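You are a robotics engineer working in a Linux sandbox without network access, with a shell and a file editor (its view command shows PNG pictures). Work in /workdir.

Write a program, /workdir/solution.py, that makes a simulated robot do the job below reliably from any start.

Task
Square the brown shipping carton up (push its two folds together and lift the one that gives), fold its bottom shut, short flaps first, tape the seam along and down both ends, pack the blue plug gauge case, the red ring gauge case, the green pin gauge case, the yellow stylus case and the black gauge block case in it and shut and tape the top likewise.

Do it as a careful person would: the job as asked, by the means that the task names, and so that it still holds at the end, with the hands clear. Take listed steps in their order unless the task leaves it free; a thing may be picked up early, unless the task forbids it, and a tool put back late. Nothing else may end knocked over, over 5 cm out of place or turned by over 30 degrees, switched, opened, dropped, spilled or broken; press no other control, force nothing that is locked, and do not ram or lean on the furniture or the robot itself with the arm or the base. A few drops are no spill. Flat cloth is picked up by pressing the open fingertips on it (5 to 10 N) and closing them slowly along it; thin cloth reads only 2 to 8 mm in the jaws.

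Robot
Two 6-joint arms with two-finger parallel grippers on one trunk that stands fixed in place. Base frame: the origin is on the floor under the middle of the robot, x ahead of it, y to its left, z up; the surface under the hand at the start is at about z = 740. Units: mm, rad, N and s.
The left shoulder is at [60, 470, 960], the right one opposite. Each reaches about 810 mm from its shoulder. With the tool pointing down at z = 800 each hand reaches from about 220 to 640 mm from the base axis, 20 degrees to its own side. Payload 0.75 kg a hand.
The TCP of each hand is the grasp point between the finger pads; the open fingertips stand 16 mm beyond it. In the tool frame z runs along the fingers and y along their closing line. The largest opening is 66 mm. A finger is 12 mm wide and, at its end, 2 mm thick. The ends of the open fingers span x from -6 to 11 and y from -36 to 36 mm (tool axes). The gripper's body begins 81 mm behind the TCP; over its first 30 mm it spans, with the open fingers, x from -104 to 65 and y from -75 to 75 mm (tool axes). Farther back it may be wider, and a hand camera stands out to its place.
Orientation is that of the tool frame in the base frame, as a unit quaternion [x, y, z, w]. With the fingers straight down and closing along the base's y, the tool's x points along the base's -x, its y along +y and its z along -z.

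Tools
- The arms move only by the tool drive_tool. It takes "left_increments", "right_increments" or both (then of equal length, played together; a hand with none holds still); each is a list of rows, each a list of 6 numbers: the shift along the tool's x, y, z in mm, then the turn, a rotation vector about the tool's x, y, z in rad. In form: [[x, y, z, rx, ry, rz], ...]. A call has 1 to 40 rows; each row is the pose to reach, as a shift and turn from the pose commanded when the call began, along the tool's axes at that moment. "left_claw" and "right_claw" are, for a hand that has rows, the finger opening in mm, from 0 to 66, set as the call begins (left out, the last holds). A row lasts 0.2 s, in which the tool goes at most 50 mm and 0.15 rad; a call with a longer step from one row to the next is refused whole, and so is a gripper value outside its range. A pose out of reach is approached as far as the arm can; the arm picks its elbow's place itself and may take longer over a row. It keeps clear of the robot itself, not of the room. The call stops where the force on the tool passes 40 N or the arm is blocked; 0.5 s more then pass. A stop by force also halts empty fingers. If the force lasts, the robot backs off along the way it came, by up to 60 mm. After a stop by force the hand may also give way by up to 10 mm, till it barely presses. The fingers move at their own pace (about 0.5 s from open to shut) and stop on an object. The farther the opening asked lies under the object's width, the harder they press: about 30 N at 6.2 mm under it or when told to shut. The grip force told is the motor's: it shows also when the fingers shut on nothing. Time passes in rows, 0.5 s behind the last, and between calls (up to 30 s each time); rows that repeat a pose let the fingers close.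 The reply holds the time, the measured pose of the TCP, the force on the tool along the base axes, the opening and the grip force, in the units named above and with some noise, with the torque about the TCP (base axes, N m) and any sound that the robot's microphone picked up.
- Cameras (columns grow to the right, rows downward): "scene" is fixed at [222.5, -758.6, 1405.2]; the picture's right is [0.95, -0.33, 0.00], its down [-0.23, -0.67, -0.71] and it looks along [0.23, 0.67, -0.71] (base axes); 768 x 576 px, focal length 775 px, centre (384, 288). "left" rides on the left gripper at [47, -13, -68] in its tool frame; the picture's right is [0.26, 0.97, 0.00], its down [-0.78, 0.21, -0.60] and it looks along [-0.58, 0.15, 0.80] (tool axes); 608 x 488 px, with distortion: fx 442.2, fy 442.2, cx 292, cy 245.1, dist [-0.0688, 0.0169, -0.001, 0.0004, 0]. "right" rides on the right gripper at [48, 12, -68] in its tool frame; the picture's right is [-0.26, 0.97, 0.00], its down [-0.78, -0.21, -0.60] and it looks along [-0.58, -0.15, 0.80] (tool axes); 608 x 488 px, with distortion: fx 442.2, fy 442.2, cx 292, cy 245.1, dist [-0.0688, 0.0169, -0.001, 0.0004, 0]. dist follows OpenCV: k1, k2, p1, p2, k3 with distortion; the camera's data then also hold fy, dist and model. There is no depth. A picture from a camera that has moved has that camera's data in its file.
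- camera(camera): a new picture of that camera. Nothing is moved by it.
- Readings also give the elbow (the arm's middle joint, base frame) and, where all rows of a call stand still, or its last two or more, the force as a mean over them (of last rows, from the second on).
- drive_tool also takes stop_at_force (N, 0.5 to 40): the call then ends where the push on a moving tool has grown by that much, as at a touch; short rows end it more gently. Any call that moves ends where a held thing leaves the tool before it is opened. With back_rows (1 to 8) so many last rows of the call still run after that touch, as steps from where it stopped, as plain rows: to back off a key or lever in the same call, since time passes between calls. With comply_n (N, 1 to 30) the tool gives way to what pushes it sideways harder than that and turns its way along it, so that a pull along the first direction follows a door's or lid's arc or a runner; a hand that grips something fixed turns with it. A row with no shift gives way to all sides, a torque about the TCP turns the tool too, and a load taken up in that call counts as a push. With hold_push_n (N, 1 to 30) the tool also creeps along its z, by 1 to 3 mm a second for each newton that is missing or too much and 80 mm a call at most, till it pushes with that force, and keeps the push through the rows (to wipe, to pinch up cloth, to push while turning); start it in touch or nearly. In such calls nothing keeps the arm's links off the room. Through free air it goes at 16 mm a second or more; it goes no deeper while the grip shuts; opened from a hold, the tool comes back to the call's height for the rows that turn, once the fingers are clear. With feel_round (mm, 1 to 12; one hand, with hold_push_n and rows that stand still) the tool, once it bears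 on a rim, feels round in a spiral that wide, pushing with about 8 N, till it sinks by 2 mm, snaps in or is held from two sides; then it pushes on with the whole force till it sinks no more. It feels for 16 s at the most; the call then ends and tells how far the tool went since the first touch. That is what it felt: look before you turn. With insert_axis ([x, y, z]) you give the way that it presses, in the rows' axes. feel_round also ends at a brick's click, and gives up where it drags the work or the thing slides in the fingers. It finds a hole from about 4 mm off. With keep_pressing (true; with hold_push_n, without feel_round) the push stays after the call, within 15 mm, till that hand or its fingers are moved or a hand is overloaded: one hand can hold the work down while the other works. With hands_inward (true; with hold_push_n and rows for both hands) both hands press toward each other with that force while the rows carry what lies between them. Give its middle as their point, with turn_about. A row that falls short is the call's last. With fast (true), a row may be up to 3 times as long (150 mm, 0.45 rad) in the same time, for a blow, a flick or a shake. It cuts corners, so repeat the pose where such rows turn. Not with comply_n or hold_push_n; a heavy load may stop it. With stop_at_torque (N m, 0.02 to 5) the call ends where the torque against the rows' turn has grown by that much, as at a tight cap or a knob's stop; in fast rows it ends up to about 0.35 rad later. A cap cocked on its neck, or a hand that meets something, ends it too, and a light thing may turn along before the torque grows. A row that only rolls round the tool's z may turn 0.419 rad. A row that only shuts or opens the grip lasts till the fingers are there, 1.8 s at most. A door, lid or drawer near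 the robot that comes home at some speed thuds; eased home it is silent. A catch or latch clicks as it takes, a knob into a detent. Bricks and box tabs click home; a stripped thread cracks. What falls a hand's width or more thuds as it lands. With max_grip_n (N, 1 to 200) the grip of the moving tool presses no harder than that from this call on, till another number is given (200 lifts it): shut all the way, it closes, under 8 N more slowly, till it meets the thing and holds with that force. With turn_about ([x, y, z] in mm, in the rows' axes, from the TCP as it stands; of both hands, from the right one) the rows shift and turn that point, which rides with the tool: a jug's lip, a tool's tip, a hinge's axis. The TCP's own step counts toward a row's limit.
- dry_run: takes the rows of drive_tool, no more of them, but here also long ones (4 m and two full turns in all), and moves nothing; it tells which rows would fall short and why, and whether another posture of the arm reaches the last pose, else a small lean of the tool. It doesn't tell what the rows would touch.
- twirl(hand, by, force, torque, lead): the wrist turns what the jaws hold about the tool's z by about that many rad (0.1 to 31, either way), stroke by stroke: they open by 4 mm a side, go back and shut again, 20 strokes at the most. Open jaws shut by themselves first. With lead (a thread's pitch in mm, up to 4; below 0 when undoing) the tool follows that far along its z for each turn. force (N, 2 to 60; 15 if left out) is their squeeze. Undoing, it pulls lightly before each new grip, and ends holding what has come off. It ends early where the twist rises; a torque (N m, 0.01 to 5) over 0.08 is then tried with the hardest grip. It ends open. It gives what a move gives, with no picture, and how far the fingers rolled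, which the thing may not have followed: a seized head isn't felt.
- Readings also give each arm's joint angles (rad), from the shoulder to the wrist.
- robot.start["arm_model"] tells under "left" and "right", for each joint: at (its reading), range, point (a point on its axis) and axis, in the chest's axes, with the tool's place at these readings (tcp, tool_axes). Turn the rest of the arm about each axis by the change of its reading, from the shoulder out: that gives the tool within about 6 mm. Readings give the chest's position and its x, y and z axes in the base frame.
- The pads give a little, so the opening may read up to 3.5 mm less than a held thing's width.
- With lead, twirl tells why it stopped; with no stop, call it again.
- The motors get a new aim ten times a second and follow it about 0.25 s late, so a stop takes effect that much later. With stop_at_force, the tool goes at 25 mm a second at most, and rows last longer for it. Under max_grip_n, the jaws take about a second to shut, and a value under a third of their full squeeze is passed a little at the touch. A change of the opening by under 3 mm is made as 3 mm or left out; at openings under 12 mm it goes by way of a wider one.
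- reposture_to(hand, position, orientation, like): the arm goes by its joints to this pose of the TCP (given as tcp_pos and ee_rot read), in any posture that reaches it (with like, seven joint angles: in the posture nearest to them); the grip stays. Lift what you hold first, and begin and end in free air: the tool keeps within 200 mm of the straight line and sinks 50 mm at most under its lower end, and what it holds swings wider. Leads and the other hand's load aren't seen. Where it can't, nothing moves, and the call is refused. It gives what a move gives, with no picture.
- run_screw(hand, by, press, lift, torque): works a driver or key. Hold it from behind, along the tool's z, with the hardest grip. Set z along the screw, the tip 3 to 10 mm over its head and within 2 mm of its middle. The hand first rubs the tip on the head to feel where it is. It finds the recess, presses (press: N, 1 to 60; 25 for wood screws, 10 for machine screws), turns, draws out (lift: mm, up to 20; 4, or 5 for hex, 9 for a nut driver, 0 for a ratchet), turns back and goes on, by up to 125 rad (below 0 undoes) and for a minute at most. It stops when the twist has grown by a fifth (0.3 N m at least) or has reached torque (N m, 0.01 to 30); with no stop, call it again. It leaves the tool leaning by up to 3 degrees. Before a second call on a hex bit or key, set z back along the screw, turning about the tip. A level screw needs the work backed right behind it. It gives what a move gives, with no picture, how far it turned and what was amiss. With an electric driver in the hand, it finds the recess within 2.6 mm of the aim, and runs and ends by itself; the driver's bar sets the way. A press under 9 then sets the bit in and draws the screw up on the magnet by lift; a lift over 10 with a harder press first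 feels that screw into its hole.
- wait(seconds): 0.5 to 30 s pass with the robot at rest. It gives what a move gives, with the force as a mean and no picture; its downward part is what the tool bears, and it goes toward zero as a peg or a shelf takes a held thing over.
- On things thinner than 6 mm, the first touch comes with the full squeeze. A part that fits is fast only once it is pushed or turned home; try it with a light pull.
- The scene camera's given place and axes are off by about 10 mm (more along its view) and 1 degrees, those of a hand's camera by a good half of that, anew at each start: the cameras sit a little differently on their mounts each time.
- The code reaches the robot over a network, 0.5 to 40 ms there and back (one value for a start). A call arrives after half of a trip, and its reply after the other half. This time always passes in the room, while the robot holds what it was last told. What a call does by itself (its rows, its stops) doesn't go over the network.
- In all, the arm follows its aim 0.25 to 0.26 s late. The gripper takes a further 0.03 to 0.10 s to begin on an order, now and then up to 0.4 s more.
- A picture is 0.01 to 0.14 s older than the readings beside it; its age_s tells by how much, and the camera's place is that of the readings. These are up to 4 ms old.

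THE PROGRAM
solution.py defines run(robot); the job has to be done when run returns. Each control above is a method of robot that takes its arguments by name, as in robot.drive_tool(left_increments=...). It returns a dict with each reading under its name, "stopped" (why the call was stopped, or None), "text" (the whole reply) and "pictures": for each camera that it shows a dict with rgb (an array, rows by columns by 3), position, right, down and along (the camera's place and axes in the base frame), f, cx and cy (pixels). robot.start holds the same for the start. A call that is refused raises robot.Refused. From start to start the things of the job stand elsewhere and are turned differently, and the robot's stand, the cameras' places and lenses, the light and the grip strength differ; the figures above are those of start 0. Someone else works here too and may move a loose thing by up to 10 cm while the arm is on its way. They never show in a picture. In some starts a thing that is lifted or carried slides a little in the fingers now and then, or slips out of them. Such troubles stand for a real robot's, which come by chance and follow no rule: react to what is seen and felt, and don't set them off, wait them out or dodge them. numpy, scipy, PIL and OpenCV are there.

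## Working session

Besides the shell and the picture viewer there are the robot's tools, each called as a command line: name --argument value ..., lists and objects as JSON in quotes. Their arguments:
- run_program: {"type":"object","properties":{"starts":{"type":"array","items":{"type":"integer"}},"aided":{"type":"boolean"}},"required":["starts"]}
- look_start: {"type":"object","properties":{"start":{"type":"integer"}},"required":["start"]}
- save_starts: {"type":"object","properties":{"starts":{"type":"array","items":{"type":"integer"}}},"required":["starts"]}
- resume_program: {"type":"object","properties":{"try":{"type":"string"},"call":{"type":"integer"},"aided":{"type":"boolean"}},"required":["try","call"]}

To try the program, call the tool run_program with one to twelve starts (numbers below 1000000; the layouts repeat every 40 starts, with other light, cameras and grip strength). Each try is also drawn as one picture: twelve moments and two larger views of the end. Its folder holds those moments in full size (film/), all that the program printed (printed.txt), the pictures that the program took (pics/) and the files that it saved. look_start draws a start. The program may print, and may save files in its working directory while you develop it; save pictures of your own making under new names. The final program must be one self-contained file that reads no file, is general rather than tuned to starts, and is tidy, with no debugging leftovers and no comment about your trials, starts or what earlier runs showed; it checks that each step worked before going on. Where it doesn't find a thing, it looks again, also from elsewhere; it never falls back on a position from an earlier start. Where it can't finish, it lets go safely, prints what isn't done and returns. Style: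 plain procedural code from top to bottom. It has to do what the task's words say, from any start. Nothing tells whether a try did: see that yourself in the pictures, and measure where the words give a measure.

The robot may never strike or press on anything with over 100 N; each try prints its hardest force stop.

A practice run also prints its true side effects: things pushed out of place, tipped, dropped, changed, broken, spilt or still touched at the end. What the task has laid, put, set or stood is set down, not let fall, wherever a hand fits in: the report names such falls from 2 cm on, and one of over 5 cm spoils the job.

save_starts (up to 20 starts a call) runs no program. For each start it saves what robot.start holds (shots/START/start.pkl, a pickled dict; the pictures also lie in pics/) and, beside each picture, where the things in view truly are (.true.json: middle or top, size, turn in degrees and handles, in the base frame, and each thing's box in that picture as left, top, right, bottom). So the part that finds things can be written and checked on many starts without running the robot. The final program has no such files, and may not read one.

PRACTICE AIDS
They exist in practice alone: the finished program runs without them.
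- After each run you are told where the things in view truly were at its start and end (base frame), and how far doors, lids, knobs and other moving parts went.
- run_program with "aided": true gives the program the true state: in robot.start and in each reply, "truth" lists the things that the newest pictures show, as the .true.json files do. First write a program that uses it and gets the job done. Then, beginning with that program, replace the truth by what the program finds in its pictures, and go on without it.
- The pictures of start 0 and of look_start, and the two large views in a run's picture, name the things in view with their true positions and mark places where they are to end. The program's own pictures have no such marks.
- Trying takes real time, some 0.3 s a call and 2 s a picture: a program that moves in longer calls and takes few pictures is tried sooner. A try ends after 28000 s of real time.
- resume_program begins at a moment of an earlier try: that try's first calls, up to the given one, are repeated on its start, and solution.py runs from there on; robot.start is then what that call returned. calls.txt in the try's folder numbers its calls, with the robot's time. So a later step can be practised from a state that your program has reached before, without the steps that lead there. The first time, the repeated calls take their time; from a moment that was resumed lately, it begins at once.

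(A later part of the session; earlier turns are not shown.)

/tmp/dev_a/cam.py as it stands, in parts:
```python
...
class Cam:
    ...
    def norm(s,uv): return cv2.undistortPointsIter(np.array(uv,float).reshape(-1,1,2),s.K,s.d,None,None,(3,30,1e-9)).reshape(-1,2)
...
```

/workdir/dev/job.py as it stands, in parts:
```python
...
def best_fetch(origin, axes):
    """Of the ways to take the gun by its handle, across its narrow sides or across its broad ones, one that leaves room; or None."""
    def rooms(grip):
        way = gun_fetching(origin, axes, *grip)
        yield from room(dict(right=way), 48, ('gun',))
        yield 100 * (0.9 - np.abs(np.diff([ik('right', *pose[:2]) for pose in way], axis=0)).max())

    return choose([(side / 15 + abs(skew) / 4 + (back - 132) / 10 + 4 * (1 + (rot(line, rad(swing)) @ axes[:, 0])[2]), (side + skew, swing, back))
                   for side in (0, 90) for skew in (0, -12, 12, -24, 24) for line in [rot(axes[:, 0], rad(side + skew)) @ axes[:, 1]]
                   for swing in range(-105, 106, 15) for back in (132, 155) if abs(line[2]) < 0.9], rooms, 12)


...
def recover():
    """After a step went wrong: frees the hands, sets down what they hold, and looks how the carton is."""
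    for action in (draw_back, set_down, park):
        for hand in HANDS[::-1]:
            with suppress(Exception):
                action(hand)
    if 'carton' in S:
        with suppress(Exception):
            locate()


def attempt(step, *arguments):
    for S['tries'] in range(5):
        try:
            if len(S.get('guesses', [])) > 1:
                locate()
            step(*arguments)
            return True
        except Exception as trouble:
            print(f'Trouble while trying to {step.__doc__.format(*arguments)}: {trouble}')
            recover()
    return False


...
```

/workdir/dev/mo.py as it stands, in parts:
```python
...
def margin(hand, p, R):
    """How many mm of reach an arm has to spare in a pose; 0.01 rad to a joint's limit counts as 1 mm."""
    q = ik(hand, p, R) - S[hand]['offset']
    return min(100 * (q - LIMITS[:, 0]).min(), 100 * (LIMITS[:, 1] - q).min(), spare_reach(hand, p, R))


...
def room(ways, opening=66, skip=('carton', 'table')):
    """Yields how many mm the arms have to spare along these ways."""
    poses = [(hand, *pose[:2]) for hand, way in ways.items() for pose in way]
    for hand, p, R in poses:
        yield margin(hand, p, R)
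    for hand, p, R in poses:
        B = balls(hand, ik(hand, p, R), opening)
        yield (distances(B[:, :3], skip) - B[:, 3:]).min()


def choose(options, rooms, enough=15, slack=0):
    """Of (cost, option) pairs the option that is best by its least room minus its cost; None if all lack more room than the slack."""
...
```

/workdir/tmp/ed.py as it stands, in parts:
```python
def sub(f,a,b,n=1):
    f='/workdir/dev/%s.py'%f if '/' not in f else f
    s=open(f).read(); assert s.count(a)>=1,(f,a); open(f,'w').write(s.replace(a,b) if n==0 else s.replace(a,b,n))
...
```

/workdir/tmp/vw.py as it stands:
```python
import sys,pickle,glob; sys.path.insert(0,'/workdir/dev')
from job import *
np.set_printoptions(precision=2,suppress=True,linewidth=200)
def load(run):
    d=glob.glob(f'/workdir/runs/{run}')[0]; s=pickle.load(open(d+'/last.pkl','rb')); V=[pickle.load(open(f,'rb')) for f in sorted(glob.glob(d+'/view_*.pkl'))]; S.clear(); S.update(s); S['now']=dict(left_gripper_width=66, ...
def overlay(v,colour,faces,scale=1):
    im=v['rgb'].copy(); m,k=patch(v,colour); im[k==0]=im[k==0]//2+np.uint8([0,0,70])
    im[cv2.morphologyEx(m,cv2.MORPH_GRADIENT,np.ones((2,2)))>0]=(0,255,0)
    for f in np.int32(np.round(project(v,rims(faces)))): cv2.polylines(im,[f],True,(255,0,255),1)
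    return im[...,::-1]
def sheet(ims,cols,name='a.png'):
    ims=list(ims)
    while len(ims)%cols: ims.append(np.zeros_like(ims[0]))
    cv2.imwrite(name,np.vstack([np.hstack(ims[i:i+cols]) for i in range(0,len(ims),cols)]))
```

```bash
cd /workdir; cat dev/see.py
```

```text
import cv2
from scipy.ndimage import map_coordinates
from scipy.optimize import least_squares
from scipy.sparse import coo_matrix
from scipy.sparse.csgraph import connected_components
from mo import *

TABLE = 740.
LEVELS = np.array([TABLE, TABLE + 12.8])
HEIGHTS = dict(side=TABLE + 83.5, flaps=TABLE + 131, bottom=TABLE + 52.3)
CASES = dict(blue=(90, 36, 28), red=(48, 48, 30), green=(52, 48, 32), yellow=(75, 36, 26), black=(50, 40, 28))
ANY = (-180, 180)
COLOURS = dict(brown=((38, 72), (0.19, 9), (0.15, 9)), red=((-25, 22), (0.25, 9), (0.15, 9)), yellow=((69, 105), (0.25, 9), (0.2, 9)),
               green=((120, 180), (0.15, 9), (0.12, 9)), blue=((-150, -105), (0.22, 9), (0.15, 9)), black=(ANY, (0, 0.2), (0, 0.42)),
               gun=((-25, 22), (0.25, 9), (0.15, 9)), scarlet=((-25, 20), (0.55, 9), (0.15, 9)), tape=((-25, 75), (0.45, 9), (0.15, 9)),
               label=(ANY, (0, 0.17), (0, 9)), grey=(ANY, (0, 0.25), (0.2, 0.68)), plain=(ANY, (0, 0.2), (0, 9)), white=(ANY, (0, 0.12), (0.7, 9)))


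def snap(hand):
    picture = call('camera', camera=hand)['pictures'][hand]
    p, R = reading(hand)
    axes = Rotation.from_matrix(np.column_stack([picture['right'], picture['down'], picture['along']])).as_matrix()
    return aim(dict(hand=hand, rgb=picture['rgb'], q=joints(hand) - S[hand]['offset'], mount=(R.T @ (picture['position'] - p), R.T @ axes),
                    focal=np.array([picture['f'], picture['fy']]), centre=np.array([picture['cx'], picture['cy']]), dist=picture['dist']))


def learn_camera(hand, views):
    """Which pixels the fingers leave clear, and which colour the bare table has in this camera."""
    pictures = np.array([v['rgb'] for v in views if v['hand'] == hand])
    pixels = pictures[:, ::8, ::8].reshape(-1, 3).astype(np.float32)
    pixels = pixels[pixels.max(axis=1) < 250]
    pixels = pixels[pixels[:, 2] > np.percentile(pixels[:, 2], 75)]
    S[hand].update(clear=cv2.erode(np.uint8(np.sort(pictures.max(axis=3), axis=0)[-2] > 90) * 255, np.ones((7, 7))),
                   white=np.median(pixels / pixels[:, 1:2], axis=0), lens=next(v['mount'] for v in views if v['hand'] == hand))


def aim(view):
    arm = S[view['hand']]
    p, R = fk(view['hand'], view['q'] + arm['offset'])
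    view['eye'], view['axes'] = p + R @ (view['mount'][0] + arm['mount'][0]), R @ view['mount'][1] @ arm['mount'][1]
    return view


def project(view, points):
    c = (np.asarray(points) - view['eye']) @ view['axes']
    n = c[..., :2] / np.maximum(c[..., 2:], 1)
    r = np.minimum((n * n).sum(axis=-1, keepdims=True), 2)
    k1, k2, p1, p2, _ = view['dist']
    return (n * (1 + r * (k1 + r * k2) + 2 * (n @ [p2, p1])[..., None]) + r * [p2, p1]) * view['focal'] + view['centre']


def sample(view, image, points):
    pixels = project(view, points).astype(np.float32)
    return cv2.remap(image, pixels[..., 0], pixels[..., 1], cv2.INTER_LINEAR)


def grid(low, high, step, z):
    x, y = np.meshgrid(np.arange(low[0], high[0], step), np.arange(low[1], high[1], step), indexing='ij')
    return np.dstack([x, y, np.full_like(x, z)])


def features(view):
    """Distinct spots of a picture as seen from above: their places on the table, rays in the camera's axes, and looks."""
    middle = view['eye'] + view['axes'][:, 2] * (TABLE - view['eye'][2]) / view['axes'][2, 2]
    points = grid(middle - 350, middle + 350, 0.7, TABLE + 5)
    grey = cv2.GaussianBlur(cv2.cvtColor(view['rgb'], cv2.COLOR_RGB2GRAY), (0, 0), 0.6)
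    inside = cv2.erode(sample(view, S[view['hand']]['clear'], points), np.ones((9, 9)))
    spots, looks = cv2.SIFT_create(1500, contrastThreshold=0.012).detectAndCompute(sample(view, grey, points), inside)
    places = points[0, 0] + np.array([[s.pt[1], s.pt[0], 0] for s in spots]) * 0.7
    rays = (places - view['eye']) @ view['axes']
    return places, rays / np.linalg.norm(rays, axis=1, keepdims=True), looks


def matches(views):
    """For all spots their view and ray; the pairs of spots that look alike; and which pairs lie in one plane."""
    found = [features(v) for v in views]
    first = np.cumsum([0] + [len(f[0]) for f in found])
    pairs, flat = [], []
    for i, (places, _, looks) in enumerate(found):
        for j in range(i):
            alike = np.array([(a.queryIdx, a.trainIdx) for a, b in cv2.BFMatcher().knnMatch(looks, found[j][2], k=2)
                              if a.distance < 0.78 * b.distance and np.linalg.norm(places[a.queryIdx] - found[j][0][a.trainIdx]) < 160])
            if len(alike) >= 12:
                good = cv2.findHomography(places[alike[:, 0], :2], found[j][0][alike[:, 1], :2], cv2.RANSAC, 4.0)[1].ravel() > 0
                pairs += list(alike + first[[i, j]])
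                flat += list(good & (good.sum() >= 10))
    return np.repeat(np.arange(len(views)), np.diff(first)), np.vstack([f[1] for f in found]), np.array(pairs), np.array(flat)


def triangulate(views, seen, rays, spot):
    """The points that the rays meet in, and by how many pixels each ray misses its point."""
    eyes = np.array([v['eye'] for v in views])[seen]
    rays = np.einsum('nij,nj->ni', np.array([v['axes'] for v in views])[seen], rays)
    across = np.eye(3) - rays[:, :, None] * rays[:, None]
    gather = coo_matrix((np.ones(len(spot)), (spot, np.arange(len(spot))))).tocsr()
    points = np.linalg.solve((gather @ across.reshape(-1, 9)).reshape(-1, 3, 3) + 1e-9 * np.eye(3),
                             (gather @ np.einsum('nij,nj->ni', across, eyes))[..., None])[..., 0]
    d = points[spot] - eyes
    return points, np.cross(rays, d) / np.linalg.norm(d, axis=1, keepdims=True) * views[0]['focal'][0]


def calibrate(views):
    """Finds the errors of both arms that make all views agree."""
    spread = np.array([0.04] * 6 + [6.] * 3 + [0.01] * 3 + [3.] * 3 + [0.006] * 2)
    seen, rays, pairs, good = matches(views)
    x = np.zeros(34)

    def meet(x, sightings):
        for hand, errors in zip(HANDS, x.reshape(2, 17) * spread):
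            trust(hand, errors)
        return triangulate([aim(v) for v in views], *sightings)

    def misses(x):
        points, miss = meet(x, sightings)
        return np.r_[(miss * weight[spot, None]).ravel(), (points[:, 2] - level) * pull, x * 0.7]

    for scales in ((30, 10, 4, 2), (2, 1.2, 1, 1)):
        spot = connected_components(coo_matrix((np.ones(good.sum()), pairs[good].T), shape=(len(seen),) * 2))[1]
        keep = np.bincount(spot)[spot] >= 3
        spot = np.unique(spot[keep], return_inverse=True)[1]
        sightings = seen[keep], rays[keep], spot
        for scale in scales:
            points, miss = meet(x, sightings)
            worst = np.zeros(len(points))
            np.maximum.at(worst, spot, np.linalg.norm(miss, axis=1))
            weight = 1 / np.sqrt(1 + (worst / scale) ** 4)
            off = points[:, 2, None] - LEVELS
            off -= max(np.arange(-7, 7, 0.25), key=lambda dz: weight @ np.exp(-((off - dz) / 1.5) ** 2).sum(axis=1))
            level = LEVELS[np.abs(off).argmin(axis=1)]
            pull = 0.25 * weight * (np.abs(off).min(axis=1) < 1.8) * (scale < 2)
            x = least_squares(misses, x, max_nfev=3).x
        miss = meet(x, (seen[pairs].ravel(), rays[pairs].reshape(-1, 3), np.repeat(np.arange(len(pairs)), 2)))[1]
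        good = np.linalg.norm(miss[::2], axis=1) < 0.9
    if np.mean(worst < 2) < 0.6:
        raise Trouble('the pictures do not agree with each other')
    meet(x, sightings)


def tints(view):
    """Hue in degrees, colourfulness and lightness of each pixel, with the bare table as white."""
    if 'tints' not in view:
        rgb = cv2.GaussianBlur(view['rgb'].astype(np.float32), (0, 0), 0.9) / S[view['hand']]['white']
        a, b = np.log((rgb[..., 0] + 8) / (rgb[..., 1] + 8)), np.log((rgb[..., 1] + 8) / (rgb[..., 2] + 8))
        light = rgb.max(axis=2)
        view['tints'] = np.degrees(np.arctan2(b, a)), np.hypot(a, b), light / max(np.percentile(light, 97), 190)
    return view['tints']


def filled(mask, convex=False):
    for outline in cv2.findContours(mask, cv2.RETR_EXTERNAL, cv2.CHAIN_APPROX_SIMPLE)[0]:
        cv2.fillPoly(mask, [cv2.convexHull(outline) if convex and cv2.contourArea(outline) < 40000 else outline], 1)
    return mask


def patch(view, colour):
    """Where a picture shows this colour, and where it can be told at all."""
    hue, strength, light = tints(view)
    hues, strengths, lights = COLOURS[colour]
    mask = np.uint8((hue >= hues[0]) & (hue <= hues[1]) & (strength >= strengths[0]) & (strength <= strengths[1]) & (light >= lights[0]) & (light <= lights[1]))
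    known = S[view['hand']]['clear'] // 255 if hues == ANY else np.uint8((light > 0.36) | (mask > 0))
    if colour == 'label':
        mask = dark_labels(light, mask & known)
    mask = cv2.morphologyEx(cv2.morphologyEx(mask & known, cv2.MORPH_OPEN, np.ones((2, 2))), cv2.MORPH_CLOSE, np.ones((5, 5)))
    if colour not in ('brown', 'white', 'plain'):
        mask = filled(mask, colour in CASES)
    known = cv2.morphologyEx(cv2.morphologyEx(known | mask, cv2.MORPH_CLOSE, np.ones((5, 5))), cv2.MORPH_OPEN, np.ones((5, 5)))
    return mask, cv2.erode(known, np.ones((7, 7)), borderValue=0)


def dark_labels(light, plain):
    """The white labels that have a dark, colourless rim: the black case is known by its label."""
    labels = np.zeros_like(plain)
    for least in (0.55, 0.65, 0.75, 0.85):
        white = plain & (light > least)
        for outline in cv2.findContours(white, cv2.RETR_LIST, cv2.CHAIN_APPROX_SIMPLE)[0]:
            if 100 < cv2.contourArea(outline) < 15000:
                label = cv2.fillConvexPoly(np.zeros_like(white), cv2.convexHull(outline), 1)
                rim = cv2.dilate(label, np.ones((7, 7))) > cv2.dilate(label, np.ones((3, 3)))
                if white[label > 0].mean() > 0.45 and np.mean(plain[rim] * (light[rim] < 0.6 * np.percentile(light[label > 0], 90))) > 0.85:
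                    labels |= label
    return labels


def overview(views, colour, points):
    """For points in the room, the share of the views in which they have this colour."""
    votes = sum(sample(v, np.float32(np.dstack([m * k, k])), points) for v in views for m, k in [patch(v, colour)])
    return votes[..., 0] / np.maximum(votes[..., 1], 0.9)


def block(centre, axes, half):
    corners = np.array([[-1, -1], [1, -1], [1, 1], [-1, 1], ])
    return [centre + (np.insert(corners, k, s, axis=1) * half) @ axes.T for k in range(3) for s in (-1, 1)]


def rims(faces, n=12):
    """Points all round the rim of each face."""
    return np.array([f if len(f) > 4 else (f[:, None] + (np.roll(f, -1, axis=0) - f)[:, None] * np.arange(n)[:, None] / n).reshape(-1, 3) for f in faces])


def search(share, points, shape, yaws):
    """The place and turn at which a shape, seen from above, covers a colour best and has none of it round about."""
    step = points[1, 0, 0] - points[0, 0, 0]
    best = []
    for yaw in yaws:
        outline = rims(shape([0, 0, yaw]))[..., 1::-1] / step
        n = int(np.abs(outline).max()) + 8
        inside = np.zeros((2 * n + 1, 2 * n + 1), np.float32)
        for face in outline:
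            cv2.fillPoly(inside, [np.int32(np.round(face + n))], 1)
        around = cv2.dilate(inside, np.ones((13, 13))) - cv2.dilate(inside, np.ones((3, 3)))
        score = cv2.filter2D(np.float32(share), -1, inside / inside.sum() - around / around.sum(), borderType=cv2.BORDER_CONSTANT)
        best.append((score.max(), *points.reshape(-1, 3)[score.argmax(), :2], yaw))
    return np.array(max(best)[1:]), max(best)[0]


def fit(views, colour, shape, guess, spread, reach=25, slack=3):
    """Moves a shape till its outline lies on the outline of a colour. Returns its figures and the share of the outline that agrees."""
    maps = []
    for view in views:
        mask, known = patch(view, colour)
        far = cv2.distanceTransform(1 - (cv2.morphologyEx(mask, cv2.MORPH_GRADIENT, cv2.getStructuringElement(cv2.MORPH_CROSS, (3, 3))) & known), cv2.DIST_L2, 5)
        maps.append((view, np.minimum(far + 0.5, 200) * (1 - 2. * mask), known))

    def misses(x):
        points = rims(shape(guess + x * spread))
        return np.r_[np.concatenate([map_coordinates(far, project(v, points[on]).T[::-1], order=1, mode='nearest') for (v, far, _), on in zip(maps, chosen)]), x]

    x = np.zeros(len(guess))
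    for scale in np.maximum(reach / 2.5 ** np.arange(5), 1.5):
        points, chosen = rims(shape(guess + x * spread)), []
        for view, _, known in maps:
            pixels = np.int32(np.round(project(view, points)))
            drawn = np.zeros_like(known)
            for face in pixels:
                cv2.fillPoly(drawn, [face], 1)
            drawn = filled(cv2.morphologyEx(drawn, cv2.MORPH_CLOSE, np.ones((9, 9))))
            rim = known & (1 - cv2.erode(drawn, np.ones((3, 3))))
            chosen.append(rim[np.clip(pixels[..., 1], 0, len(rim) - 1), np.clip(pixels[..., 0], 0, rim.shape[1] - 1)] > 0)
        if sum(on.sum() for on in chosen) < 12:
            return guess, 0.
        x = least_squares(misses, x, loss='cauchy', f_scale=scale, bounds=(-3, 3), max_nfev=8).x
    return guess + x * spread, np.mean(np.abs(misses(x)[:-len(x)]) < slack)


def level(x, z):
    return np.array([x[0], x[1], z]), rot(Z, x[2])


def sides(x):
    """The directions away from the robot and to its left, as a thing is turned."""
    return rot(Z, x[2]).T[:2]


def top_of(x):
    return np.r_[x[:2], HEIGHTS[S['rests on']] + 52.3]


def on_seam(views, x):
    """The figures of the shut carton, shifted and turned onto the dark line between its flaps if this shows."""
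    w, u = sides(x)
    along, across = np.meshgrid(np.arange(-110., 110), np.arange(-20, 20.1, 0.5))
    reds = [sample(v, np.float32(v['rgb'][..., 0]), top_of(x) + u * along[..., None] + w * across[..., None]) for v in views]
    dark = np.mean([np.clip(1 - red / (np.median(red, axis=0) + 1), 0, 0.3) for red in reds], axis=0)
    score, shift, turn = max((dark[np.int32(40.5 + 2 * (shift - turn * along[0])), np.arange(220)].mean(), shift, turn)
                             for shift in np.arange(-10, 10.1, 0.5) for turn in np.arange(-0.08, 0.081, 0.005))
    dbg('seam', score, shift, np.degrees(turn))
    return x + np.r_[shift * w[:2], turn, np.zeros(5)] * (score > 0.05)


def tape_tint(view, x, out):
    """How much redder than the board beside it the strip's place is on this end of the carton."""
    down, across = np.meshgrid(np.arange(24., 46, 2), np.arange(-44., 45, 2))
    points = top_of(x) + 118.5 * out - Z * down[..., None] + sides(x)[0] * across[..., None]
    rgb = sample(view, cv2.GaussianBlur(np.float32(view['rgb']), (0, 0), 1), points) + 4
    red, off = np.log(rgb[..., 0] / rgb[..., 1]), np.abs(across[:, 0])
    return np.median(red[off < 16]) - np.median(red[off > 31])


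def carton_faces(middle, axes, shear, upper, lower):
    """Walls and flaps of the carton. The flaps' angles run near, left, far, right."""
    w, u, v = axes.T
    wall = w * np.sin(shear) - u * np.cos(shear)
    corners = [middle + 80 * a * wall + 115 * b * u for a, b in ((-1, -1), (-1, 1), (1, 1), (1, -1))]
    faces = []
    for i, (t, high) in enumerate(zip((u, wall, -u, -wall), (50.5, 47, 50.5, 47))):
        a, b, out = corners[i], corners[(i + 1) % 4], np.cross(v, t)
        faces.append(np.array([a - 3 * t - high * v, b + 3 * t - high * v, b + 3 * t + high * v, a - 3 * t + high * v]) + 3.5 * out)
        for up, angle in ((v, upper[i]), (-v, lower)):
            flap = 80 * (up * np.cos(angle) - out * np.sin(angle))
            faces.append(np.array([a + t, b - t, b - t + flap, a + t + flap]) + high * up + 1.75 * (out * (1 + np.cos(angle)) + up * np.sin(angle)))
    return faces


def carton_shape(x):
    """x: place, turn, the angle between the walls, and the angles of the four flaps that are being worked on."""
    middle, axes = level(x, HEIGHTS[S['rests on']])
    if S['rests on'] == 'side':
        middle, axes = middle - 80 * (1 - np.sin(x[3])) * Z, axes @ rot(Y, -np.pi / 2)
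    return carton_faces(middle, axes, x[3], x[4:], np.pi / 2 * (S['rests on'] == 'bottom'))


def flat_shape(x):
    return carton_shape(np.r_[x, rad(2), np.zeros(4)])


def tray_shape(x):
    return block(*level(x, TABLE + 8), np.array([135, 95, 8]))


def lyings(colour):
    """The ways in which a case may lie, upright first: the colour that it is known by, and its size along, across and upward."""
    a, b, c = CASES[colour]
    sizes = [(a, b, c)] + ([(a, c, b)] if a > 55 else [(c, a, b), (c, b, a)])
    return [('label', (a, b, c))] * (colour == 'black') + [(colour, size) for size in sizes]


def case_shape(tint, size, floor=TABLE + 4):
    if tint == 'label':
        return lambda x: block(*level(x, floor + size[2]), np.array([21, 10.5, 0]))[-1:]
    return lambda x: block(*level(x, floor + size[2] / 2), np.array(size) / 2)


def gun_faces(origin, axes):
    """The red parts of the tape gun, about the middle of its roll at the height of the handle's middle."""
    a = np.arange(48) * np.pi / 24
    return block(origin + axes @ [-124, -26, 0], axes, np.array([64, 11, 15])) + [origin + np.c_[37 * np.cos(a), 37 * np.sin(a), 27 + 0 * a] @ axes.T]


def gun_shape(x):
    return gun_faces(*level(x, TABLE + 29))


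def held_axes(swing, rock):
    """The gun's axes in the tool's frame, when it has swung about the closing line and rocked between the fingers."""
    return rot(Y, rad(swing)) @ rot(X, rad(rock)) @ np.column_stack([Z, Y, -X])


def held_shape(x):
    """x: swing, the roller's distance along the gun and to its side, rock, and a shift across the handle."""
    axes = held_axes(x[0], x[3])
    return gun_faces(PIVOT + axes @ [x[1] - 106, 26 + x[4], x[2]], axes)


def find(views, colour, shape, z, low, high, yaws=range(-90, 90, 6)):
    """Place and turn of a thing that lies between two corners, or None."""
    points = grid((max(low[0], S['edge'] - 140 * (colour == 'brown')), low[1]), high, 2.5, z)
    guess, score = search(overview(views, colour, points), points, shape, rad(yaws))
    x, agrees = fit(views, colour, shape, guess, np.array([15, 15, 0.2]))
    S['dbg'] = score, agrees
    return x if score > 0.25 and agrees > 0.55 else None


def gun_parts():
    """The gun's convex parts in its own axes, each with its paint: 0 none, 1 red, 2 tape."""
    def ring(along, left, radius, ups, step=24):
        return [[along + radius * np.cos(a), left + radius * np.sin(a), up] for a in rad(range(0, 360, step)) for up in ups]

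    handle = [[along, -26 + 11.5 * np.cos(a), 16 * np.sin(a)] for along in (-188, -60) for a in rad(range(0, 360, 45))]
    plate = [[along, left, -28] for along, left in ((-78, -44), (-78, 10), (30, 16), (112, -55), (108, -68))]
    web = [[along, left, up] for along, left in ((40, 34), (112, -52)) for up in (-23, 25)]
    parts = [(ring(0, 0, 53, (-23, 25)), 2), (ring(0, 0, 37, [-25]), 1), (ring(0, 0, 37, [27]), 1), (handle, 1), (web, 2),
             (ring(106, -61, 12, (-23, 25), 60), 2), (plate, 0)]
    return np.vstack([points for points, _ in parts]), np.cumsum([len(points) for points, _ in parts])[:-1], [paint for _, paint in parts]


def paint_gun(view, parts, origin, axes):
    """The paints that the gun would show in a picture of a third the size."""
    eye, (points, ends, paints) = (view['eye'] - origin) @ axes, parts
    corners = np.split(np.int32((np.clip(project(view, origin + points @ axes.T), -999, 1999) - 1) * 8 / 3), ends)
    order = ([3] * int(eye[0] > 0) + [5, 4] * int(eye[0] <= 0) + [0] + [1] * int(eye[2] < -25) + [2] * int(eye[2] > 27)
             + ([4, 5] if eye[0] > 0 else [3]) + [6] * int(eye[2] < -28))
    picture = np.zeros(np.array(view['rgb'].shape[:2]) // 3, np.uint8)
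    for i in order:
        cv2.fillConvexPoly(picture, cv2.convexHull(corners[i]), paints[i], shift=3)
    return picture


def gun_evidence(view):
    """For red and for tape, in a picture of a third the size: 1 where it is seen, -1 where it is not, 0 where something may hide it."""
    carton = np.zeros(view['rgb'].shape[:2], np.uint8)
    cv2.fillConvexPoly(carton, cv2.convexHull(np.int32(project(view, np.vstack(carton_shape(S['carton']))))), 1)
    hue, strength, light = tints(view)
    clear = S[view['hand']]['clear'] // 255 * (1 - cv2.dilate(carton, np.ones((9, 9))))
    red = (hue > -25) & (hue < 18) & (strength > 0.3) & (light > 0.15)
    tape = (hue >= 18) & (hue < 75) & (strength > 0.25) & (light > 0.15)
    maps = [red - clear * ~red * 1., clear * (tape * 2. - 1)]
    return [np.float32(m[1:len(m) // 3 * 3:3, 1:m.shape[1] // 3 * 3:3]) for m in maps]


def find_fallen_gun(views, around):
    """Origin and axes of the gun, however it lies, and how well the pictures agree with them."""
    def tally(origin, axes, count):
        return sum(weight * count(seen[picture == paint]) for view, both in zip(views, evidence) for picture in [paint_gun(view, parts, origin, axes)]
                   for seen, paint, weight in zip(both, (1, 2), (1, 0.5)))

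    def rated(middle, axes):
        origin = middle + axes @ [124, 26, 0]
        return tally(origin, axes, np.sum) - 10 * len(views) * max(TABLE - 5 - origin[2] - (parts[0] @ axes[2]).min(), 0), middle, axes

    def best(guesses, count):
        return sorted(guesses, key=lambda guess: -guess[0])[:count]

    parts, evidence, rng = gun_parts(), [gun_evidence(v) for v in views], np.random.default_rng(0)
    reds = [cv2.resize(cv2.blur(red, (2, 2)), None, fx=3, fy=3) for red, _ in evidence]
    points = np.vstack([grid(around - 250, around + 250, 5, z) for z in TABLE + np.arange(10, 300, 5)])
    points = points[sum(sample(v, red, points) for v, red in zip(views, reds)) > max(1.4, len(views) / 2 - 0.5)]
    ends = np.array([(a, b) for a, b in (rng.choice(points, (20000, 2)) if len(points) else []) if 45 < np.linalg.norm(b - a) < 130][:2000])
    if not len(ends):
        return None, None, 0.
    middles, alongs = ends.mean(axis=1), np.array([unit(b - a) for a, b in ends])
    cover = sum(sample(v, red, middles[:, None] + alongs[:, None] * np.arange(-60, 61, 6)[:, None]) for v, red in zip(views, reds)).sum(axis=1)
    guesses = [best([rated(middles[i] + along * rng.uniform(-10, 25), frame(along, rng.normal(size=3))[:, [2, 0, 1]]) for _ in range(16)], 1)[0]
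               for i in np.argsort(-cover)[np.arange(45) ** 2 // 2 % len(ends)] for along in (alongs[i], -alongs[i])]
    for spread in 0.87 ** np.arange(20):
        guesses = [best([(score, middle, axes)] + [rated(middle + axes @ step[3:], axes @ mat(step[:3]))
                                                   for step in rng.normal(size=(16, 6)) * spread * [0.3, 0.08, 0.08, 12, 4, 4]], 1)[0]
                   for score, middle, axes in best(guesses, int(2 + 45 * spread**2))]
    _, middle, axes = best(guesses, 1)[0]
    origin = middle + axes @ [124, 26, 0]
    return origin, axes, tally(origin, axes, np.sum) / (tally(origin, axes, np.count_nonzero) + 200)
```

```bash
cd /workdir/tmp; ls ../runs/073_start801/view_01[4-9]*; cat > v12.py <<'E'
from vw import *
V=load('073_start801'); V={v['n']:v for v in V}
ims=[V[n]['rgb'][...,::-1] for n in (155,157,165,197,199,147)]
sheet(ims,3)
for n in (155,157,197,199):
    t=[t for t in V[n]['truth'] if t['name']=='red tape gun'][0]; print(n,t)
E
python3 v12.py
```

```text
../runs/073_start801/view_0142.pkl
../runs/073_start801/view_0143.pkl
../runs/073_start801/view_0145.pkl
../runs/073_start801/view_0147.pkl
../runs/073_start801/view_0155.pkl
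../runs/073_start801/view_0157.pkl
../runs/073_start801/view_0160.pkl
../runs/073_start801/view_0162.pkl
../runs/073_start801/view_0165.pkl
../runs/073_start801/view_0167.pkl
../runs/073_start801/view_0184.pkl
../runs/073_start801/view_0185.pkl
../runs/073_start801/view_0187.pkl
../runs/073_start801/view_0189.pkl
../runs/073_start801/view_0197.pkl
../runs/073_start801/view_0199.pkl
155 {'name': 'red tape gun', 'centre': [402.0, -431.0, 1054.0], 'size': [307.0, 125.0, 58.0], 'yaw': -178.0, 'tilt': 96, 'foot_top_z': [894.0, 1214.0], 'handles': [[425.0, -443.0, 1145.0]]}
157 {'name': 'red tape gun', 'centre': [427.0, -483.0, 1053.0], 'size': [307.0, 125.0, 58.0], 'yaw': -77.0, 'tilt': 96, 'foot_top_z': [896.0, 1211.0], 'handles': [[440.0, -465.0, 1146.0]]}
197 {'name': 'red tape gun', 'centre': [427.0, -406.0, 1059.0], 'size': [307.0, 125.0, 58.0], 'yaw': 137.0, 'tilt': 91, 'foot_top_z': [900.0, 1217.0], 'handles': [[444.0, -425.0, 1150.0]]}
199 {'name': 'red tape gun', 'centre': [412.0, -451.0, 1056.0], 'size': [307.0, 125.0, 58.0], 'yaw': -117.0, 'tilt': 92, 'foot_top_z': [899.0, 1213.0], 'handles': [[430.0, -440.0, 1149.0]]}
```

View /workdir/tmp/a.png

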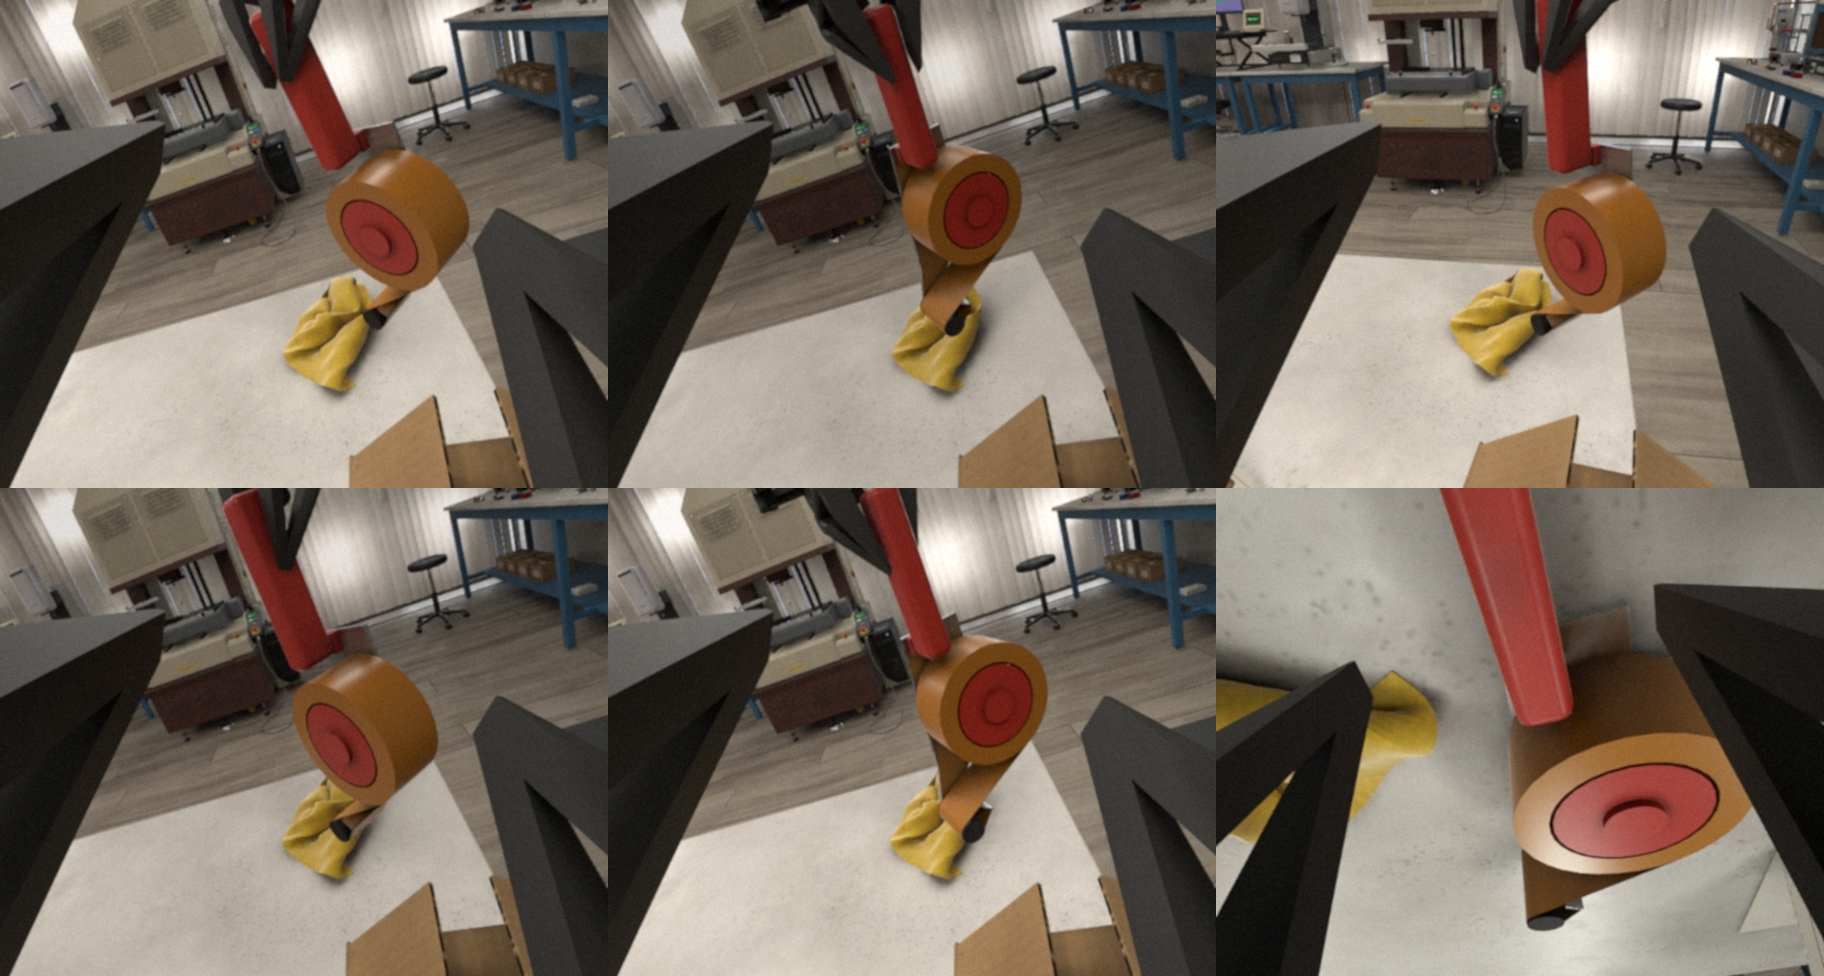

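```bash
cd /workdir; awk '/^#285/{f=1} f' runs/073_start806/trace.txt | cut -c1-260 | head -50
```

```text
#285 strip<tape_up r[370 -192 997] e[-28 -254 108] F[-2 0 1] w23 DROPPED on purpose  | BBF=90 FBF=90 LBF=94 LW=88 RBF=96 M[388 -114 871] y-5 t-0,90 roller[370 -220 935] sw31 rock12 rel[107 -8 11]
  !!  Trouble('DROPPED on purpose') ['tape_up:513', 'strip:445', 'move:223', 'play:194']
#288 draw_back<recover r[372 -194 1144] e[1 -1 -2] F[-4 -2 -14] w23  snap | BBF=90 FBF=90 LBF=94 LW=88 RBF=96 M[388 -114 871] y-5 t-0,90 roller[373 -221 1083] sw31 rock12 rel[108 -5 159]
#290 draw_back<recover l[333 -40 933] e[0 -1 3] F[0 -1 2] w12   | BBF=90 FBF=90 LBF=94 LW=88 RBF=96 M[387 -114 871] y-5 t0,90 roller[372 -222 1083] sw31 rock12 rel[109 -5 159]
#291 draw_back<recover l[305 -10 1102] e[-1 -3 -4] F[0 0 -4] w12   | BBF=90 FBF=90 LBF=94 LW=88 RBF=96 M[387 -114 871] y-5 t0,90 roller[372 -219 1084] sw31 rock12 rel[106 -5 160]
   . 292 lay [0 -45] 30 17.55
#293 lay_gun<set_down r[649 -654 790] e[11 -5 25] F[6 -1 4] w22   | BBF=90 FBF=90 LBF=94 LW=88 RBF=96 M[387 -114 871] y-5 t0,90 roller[645 -713 753] sw33 rock13 rel[574 312 -170]
#294 lay_gun<set_down r[626 -616 1004] e[244 -5 240] F[-3 1 -2] w0 stopped in row 3 (right hand): the held thing left the tool; the comma  | BBF=90 FBF=90 LBF=94 LW=88 RBF=96 M[387 -114 871] y-5 t0,90 roller[647 -675 736] sw36 rock89 rel[536 311 -188]
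   . 301 locate flaps [385 -119] [-6 85 90 90 90 90] q0.83 | BBF=90 FBF=90 LBF=94 LW=88 RBF=96 M[387 -114 871] y-5 t0,90
   . 301 seam 0.2059613 0.5 0.29
   . 303 gun None [6 10] [648 -535 789] y-92
   . 305 gun None [36 6] [648 -535 789] y-92 old
   . 309 fallen q0.00  | c[648 -535 789] h[650 -441 772] yaw-92 tilt90
   . 311 fallen q0.71 c[636 -542 796] h[637 -452 781] z[100 0 3] | c[648 -535 789] h[650 -441 772] yaw-92 tilt90
   . 313 fallen q0.69 c[632 -541 801] h[638 -453 780] z[99 -4 10] | c[648 -535 789] h[650 -441 772] yaw-92 tilt90
   . 315 fallen q0.84 c[643 -544 789] h[644 -455 774] z[100 -1 2] | c[648 -535 789] h[650 -441 772] yaw-92 tilt90 old
   . 317 fallen q0.84 c[642 -543 790] h[645 -454 773] z[100 -3 3] | c[648 -535 789] h[650 -441 772] yaw-92 tilt90
   . 317 fetch None
  !!  Trouble('no hand has room to draw it aside') ['tape_up:508', 'take_gun:412', 'grip_gun:175', 'locate_gun:105', 'fetch_gun:484', 'nudge:736', 'check:29']
#320 draw_back<recover r[602 -691 1102] e[-1 0 7] F[-1 2 -4] w66   | LBF=94 LW=88 M[387 -114 871] y-5 t-0,90 roller[648 -648 888] sw144 rock-44 rel[508 309 -36]
#322 draw_back<recover l[254 338 1052] e[0 0 0] F[0 1 0] w66   | LBF=94 LW=88 M[387 -114 871] y-5 t-0,90 roller[648 -648 888] sw144 rock-44 rel[508 309 -36]
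#323 draw_back<recover l[227 375 1220] e[1 0 0] F[-2 -3 -4] w66   | M[386 -104 872] y90 t-0,-0 roller[648 -648 888] sw144 rock-44 rel[262 -544 -37]
#324 release_gun<set_down r[601 -691 1107] e[-2 0 12] F[-1 0 0] w50   | M[386 -104 872] y90 t-0,-0 
#325 release_gun<set_down r[574 -708 1175] e[-2 0 2] F[7 -5 4] w50   | M[386 -104 872] y90 t-0,-0 
   . 331 locate flaps [386 -119] [-5 85 90 90 90 90] q0.83 | BBF=90 FBF=90 LBF=94 LW=88 RBF=96 M[387 -114 871] y-5 t0,90
   . 331 seam 0.20621939 -0.5 -0.29
   . 333 gun None [6 21] [648 -535 789] y-92
   . 335 gun None [36 5] [648 -535 789] y-92 old
   . 339 fallen q0.00  | c[648 -535 789] h[650 -441 772] yaw-92 tilt90
   . 341 fallen q0.49 c[614 -531 820] h[628 -447 788] z[97 -8 22] | c[648 -535 789] h[650 -441 772] yaw-92 tilt90
   . 343 fallen q0.83 c[642 -544 789] h[643 -454 774] z[100 -1 3] | c[648 -535 789] h[650 -441 772] yaw-92 tilt90 old
   . 345 fallen q0.86 c[643 -544 788] h[646 -455 774] z[100 -2 2] | c[648 -535 789] h[650 -441 772] yaw-92 tilt90 old
   . 345 fetch None
  !!  Trouble('no hand has room to draw it aside') ['tape_up:508', 'take_gun:412', 'grip_gun:175', 'locate_gun:105', 'fetch_gun:484', 'nudge:736', 'check:29']
#348 draw_back<recover r[626 -317 1010] e[0 0 0] F[0 0 -1] w66   | BBF=90 FBF=90 RBF=96 RW=88 M[387 -114 871] y-5 t-0,90 
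#349 draw_back<recover r[599 -281 1113] e[0 2 -1] F[-10 -9 -5] w66   | BBF=90 FBF=90 LBF=94 RBF=96 RW=88 M[387 -114 871] y-5 t-0,90 
#351 draw_back<recover l[253 341 1057] e[0 0 0] F[-1 2 0] w66   | BBF=90 FBF=90 LBF=94 RBF=96 RW=88 M[387 -114 871] y-5 t-0,90 
#352 draw_back<recover l[225 378 1223] e[1 -1 0] F[0 -4 -4] w66   | BBF=90 FBF=90 LBF=94 RBF=96 RW=88 M[387 -114 871] y-5 t-0,90 
   . 358 locate flaps [386 -119] [-6 85 90 90 90 90] q0.82 | BBF=90 FBF=90 LBF=94 LW=88 RBF=96 M[387 -114 871] y-5 t0,90
   . 358 seam 0.20570076 -0.5 -0.29
GAVE UP
```

View /workdir/runs/073_start806/film.png

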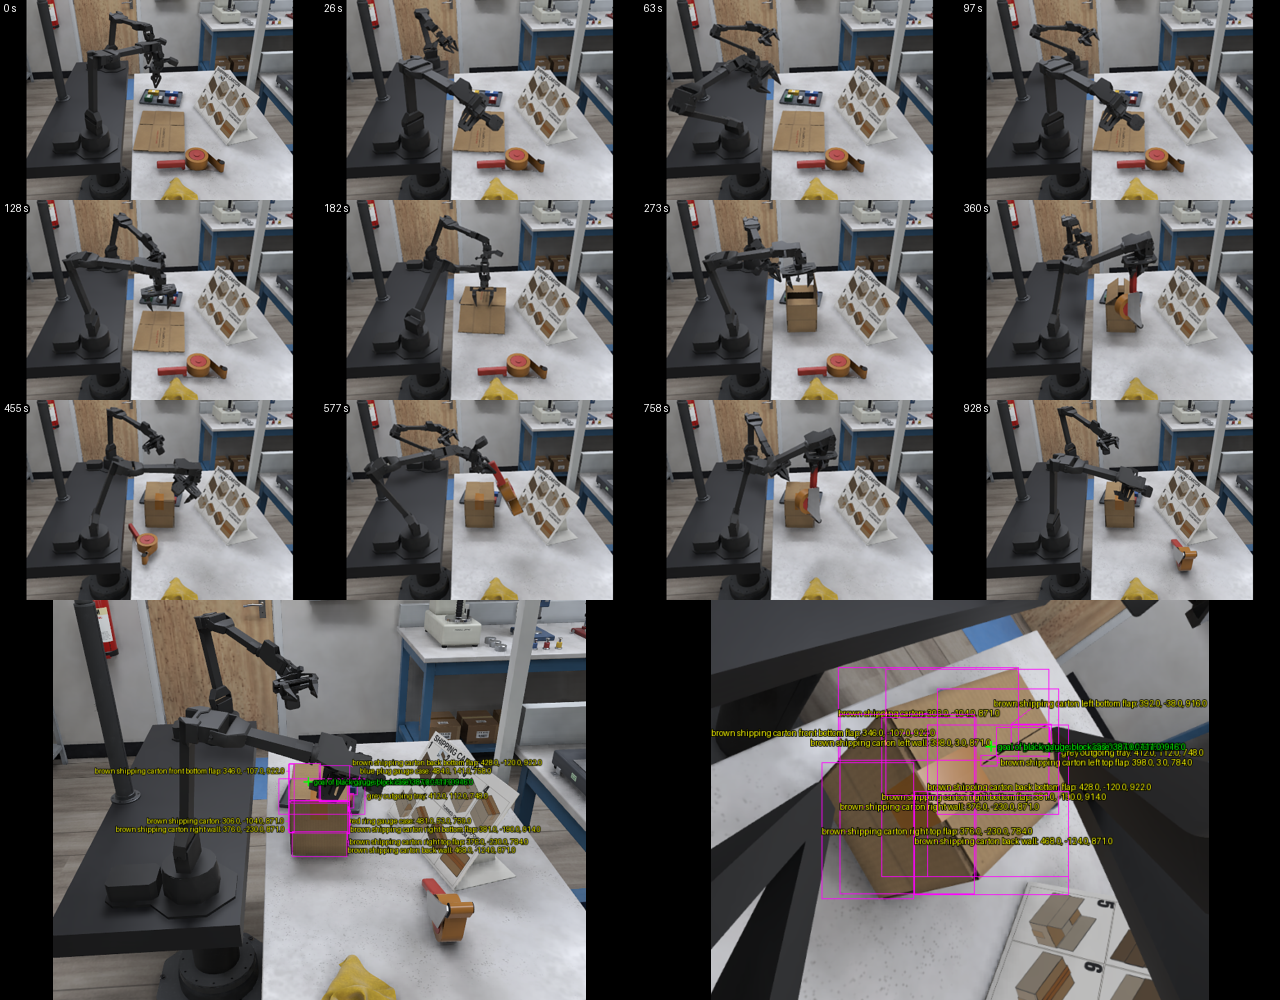

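```bash
cd /workdir/tmp; cat ed.py; cat > e80.py <<'E'
from ed import *
sub('mo',"""        yield margin(hand, p, R)
    for hand, p, R in poses:""","""        yield min(margin(hand, p, R), np.linalg.norm((p - SHOULDER[hand])[:2]) - 160)
    for hand, p, R in poses:""")
sub('job',"for action in (draw_back, set_down, park):","for action in (draw_back, set_down, draw_back, park):")
sub('job',"for S['tries'] in range(5):","for S['tries'] in range(7):")
sub('job',"""    return choose([(side / 15 + abs(skew) / 4 + (back - 132) / 10 + 4 * (1 + (rot(line, rad(swing)) @ axes[:, 0])[2]), (side + skew, swing, back))
""","""    luck = np.random.default_rng(S['tries'])
    return choose([(side / 15 + abs(skew) / 4 + (back - 132) / 10 + 4 * (1 + (rot(line, rad(swing)) @ axes[:, 0])[2]) + luck.uniform(0, S['tries']),
                    (side + skew, swing, back))
""")
E
python3 e80.py; cat gf.py | head -40; grep -n "c\[" ../runs/073_start810/trace.txt | head -2
```

```text
def sub(f,a,b,n=1):
    f='/workdir/dev/%s.py'%f if '/' not in f else f
    s=open(f).read(); assert s.count(a)>=1,(f,a); open(f,'w').write(s.replace(a,b) if n==0 else s.replace(a,b,n))
def between(f,a,b,new):
    f='/workdir/dev/%s.py'%f if '/' not in f else f
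    s=open(f).read(); i=s.index(a); j=s.index(b,i+1) if b else len(s); open(f,'w').write(s[:i]+new+s[j:])
"""random falls of the gun: can it be fetched?"""
from mock import *
import copy
def fallen(rng,kind):
    c=S['carton']; w,u=sides(c)
    for _ in range(3000):
        yaw=rng.uniform(-np.pi,np.pi); p=np.r_[c[:2],0]+[rng.uniform(-200,120),rng.uniform(-420,-130) if rng.uniform()<.8 else rng.uniform(-130,260),0]
        roll={'up':0,'down':np.pi,'edge':rng.choice([-1,1])*np.pi/2,'lean':rng.uniform(-3,3)}[kind]; pitch=rng.uniform(.2,1.) if kind=='lean' else 0
        A=rot(Z,yaw)@rot(Y,pitch)@rot(X,roll); P=np.vstack(gun_points())@A.T; p[2]=TABLE+3-P[:,2].min()
        if kind in('up','down'): p[2]=TABLE+29
        d=distances(p+P,('table','gun','tray')).min(); inside=np.all(np.abs(sides(c)[:,:2]@(p[:2]-c[:2]))<[80,115])
        dh=distances(p+gun_points()[0]@A.T,('table','gun','tray')).min()
        if d>1 and not inside and p[0]>S['edge']+10 and (kind!='lean' or dh<8): return p,A
    return None,None
def trial(s,n):
    steps=job.STEPS; rng=np.random.default_rng(s); job.STEPS=steps[:5] if s%2 else steps[:15]; r=run(s); job.STEPS=steps
    if 'ok' not in r: print(r); return
    note_carton(np.r_[S['carton'][:4],rad([90]*4)]); S['guesses']=S['guesses'][:1]; job.park(*HANDS)
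    base={k:copy.deepcopy(v) for k,v in S.items() if k!='robot'}
    for i in range(n):
        S.update(copy.deepcopy(base)); kind=['up','up','down','edge','lean','lean'][i%6]; o,A=fallen(rng,kind)
        if o is None: continue
        LOG.clear(); t0=time.time(); o0=o; res='LOOP'
        try:
            for k in range(4):
                wrap_gun(o,A); S.pop('lost',None); views=[]; hands=round_carton(o[:2])[0][1]
                for _ in range(4): views=job.look(hands,'gun',o+A@[-50,-15,0],380,55,views)
                job.fetch_gun(o,A)
                if 'lost' not in S: res='ok'; break
                o=S['things']['gun'][0][0]
        except Trouble as e: res='FAIL '+str(e)+str([f'{f.name}:{f.lineno}' for f in traceback.extract_tb(e.__traceback__)[1:] if f.filename.endswith('job.py') and f.name!='check'])
        print(s,kind,np.round(o0),np.round(A[:,0],1),np.round(A[:,2],1),np.round(S['carton'][:2]),res,LOG,round(time.time()-t0),flush=True)
for s in sys.argv[1:]: trial(int(s),6)
101:   . 171 fallen q0.00  | c[249 -527 807] h[179 -573 853] yaw23 tilt34
102:   . 173 fallen q0.83 c[252 -530 808] h[189 -574 856] z[18 59 79] | c[249 -527 807] h[179 -573 853] yaw23 tilt34
```

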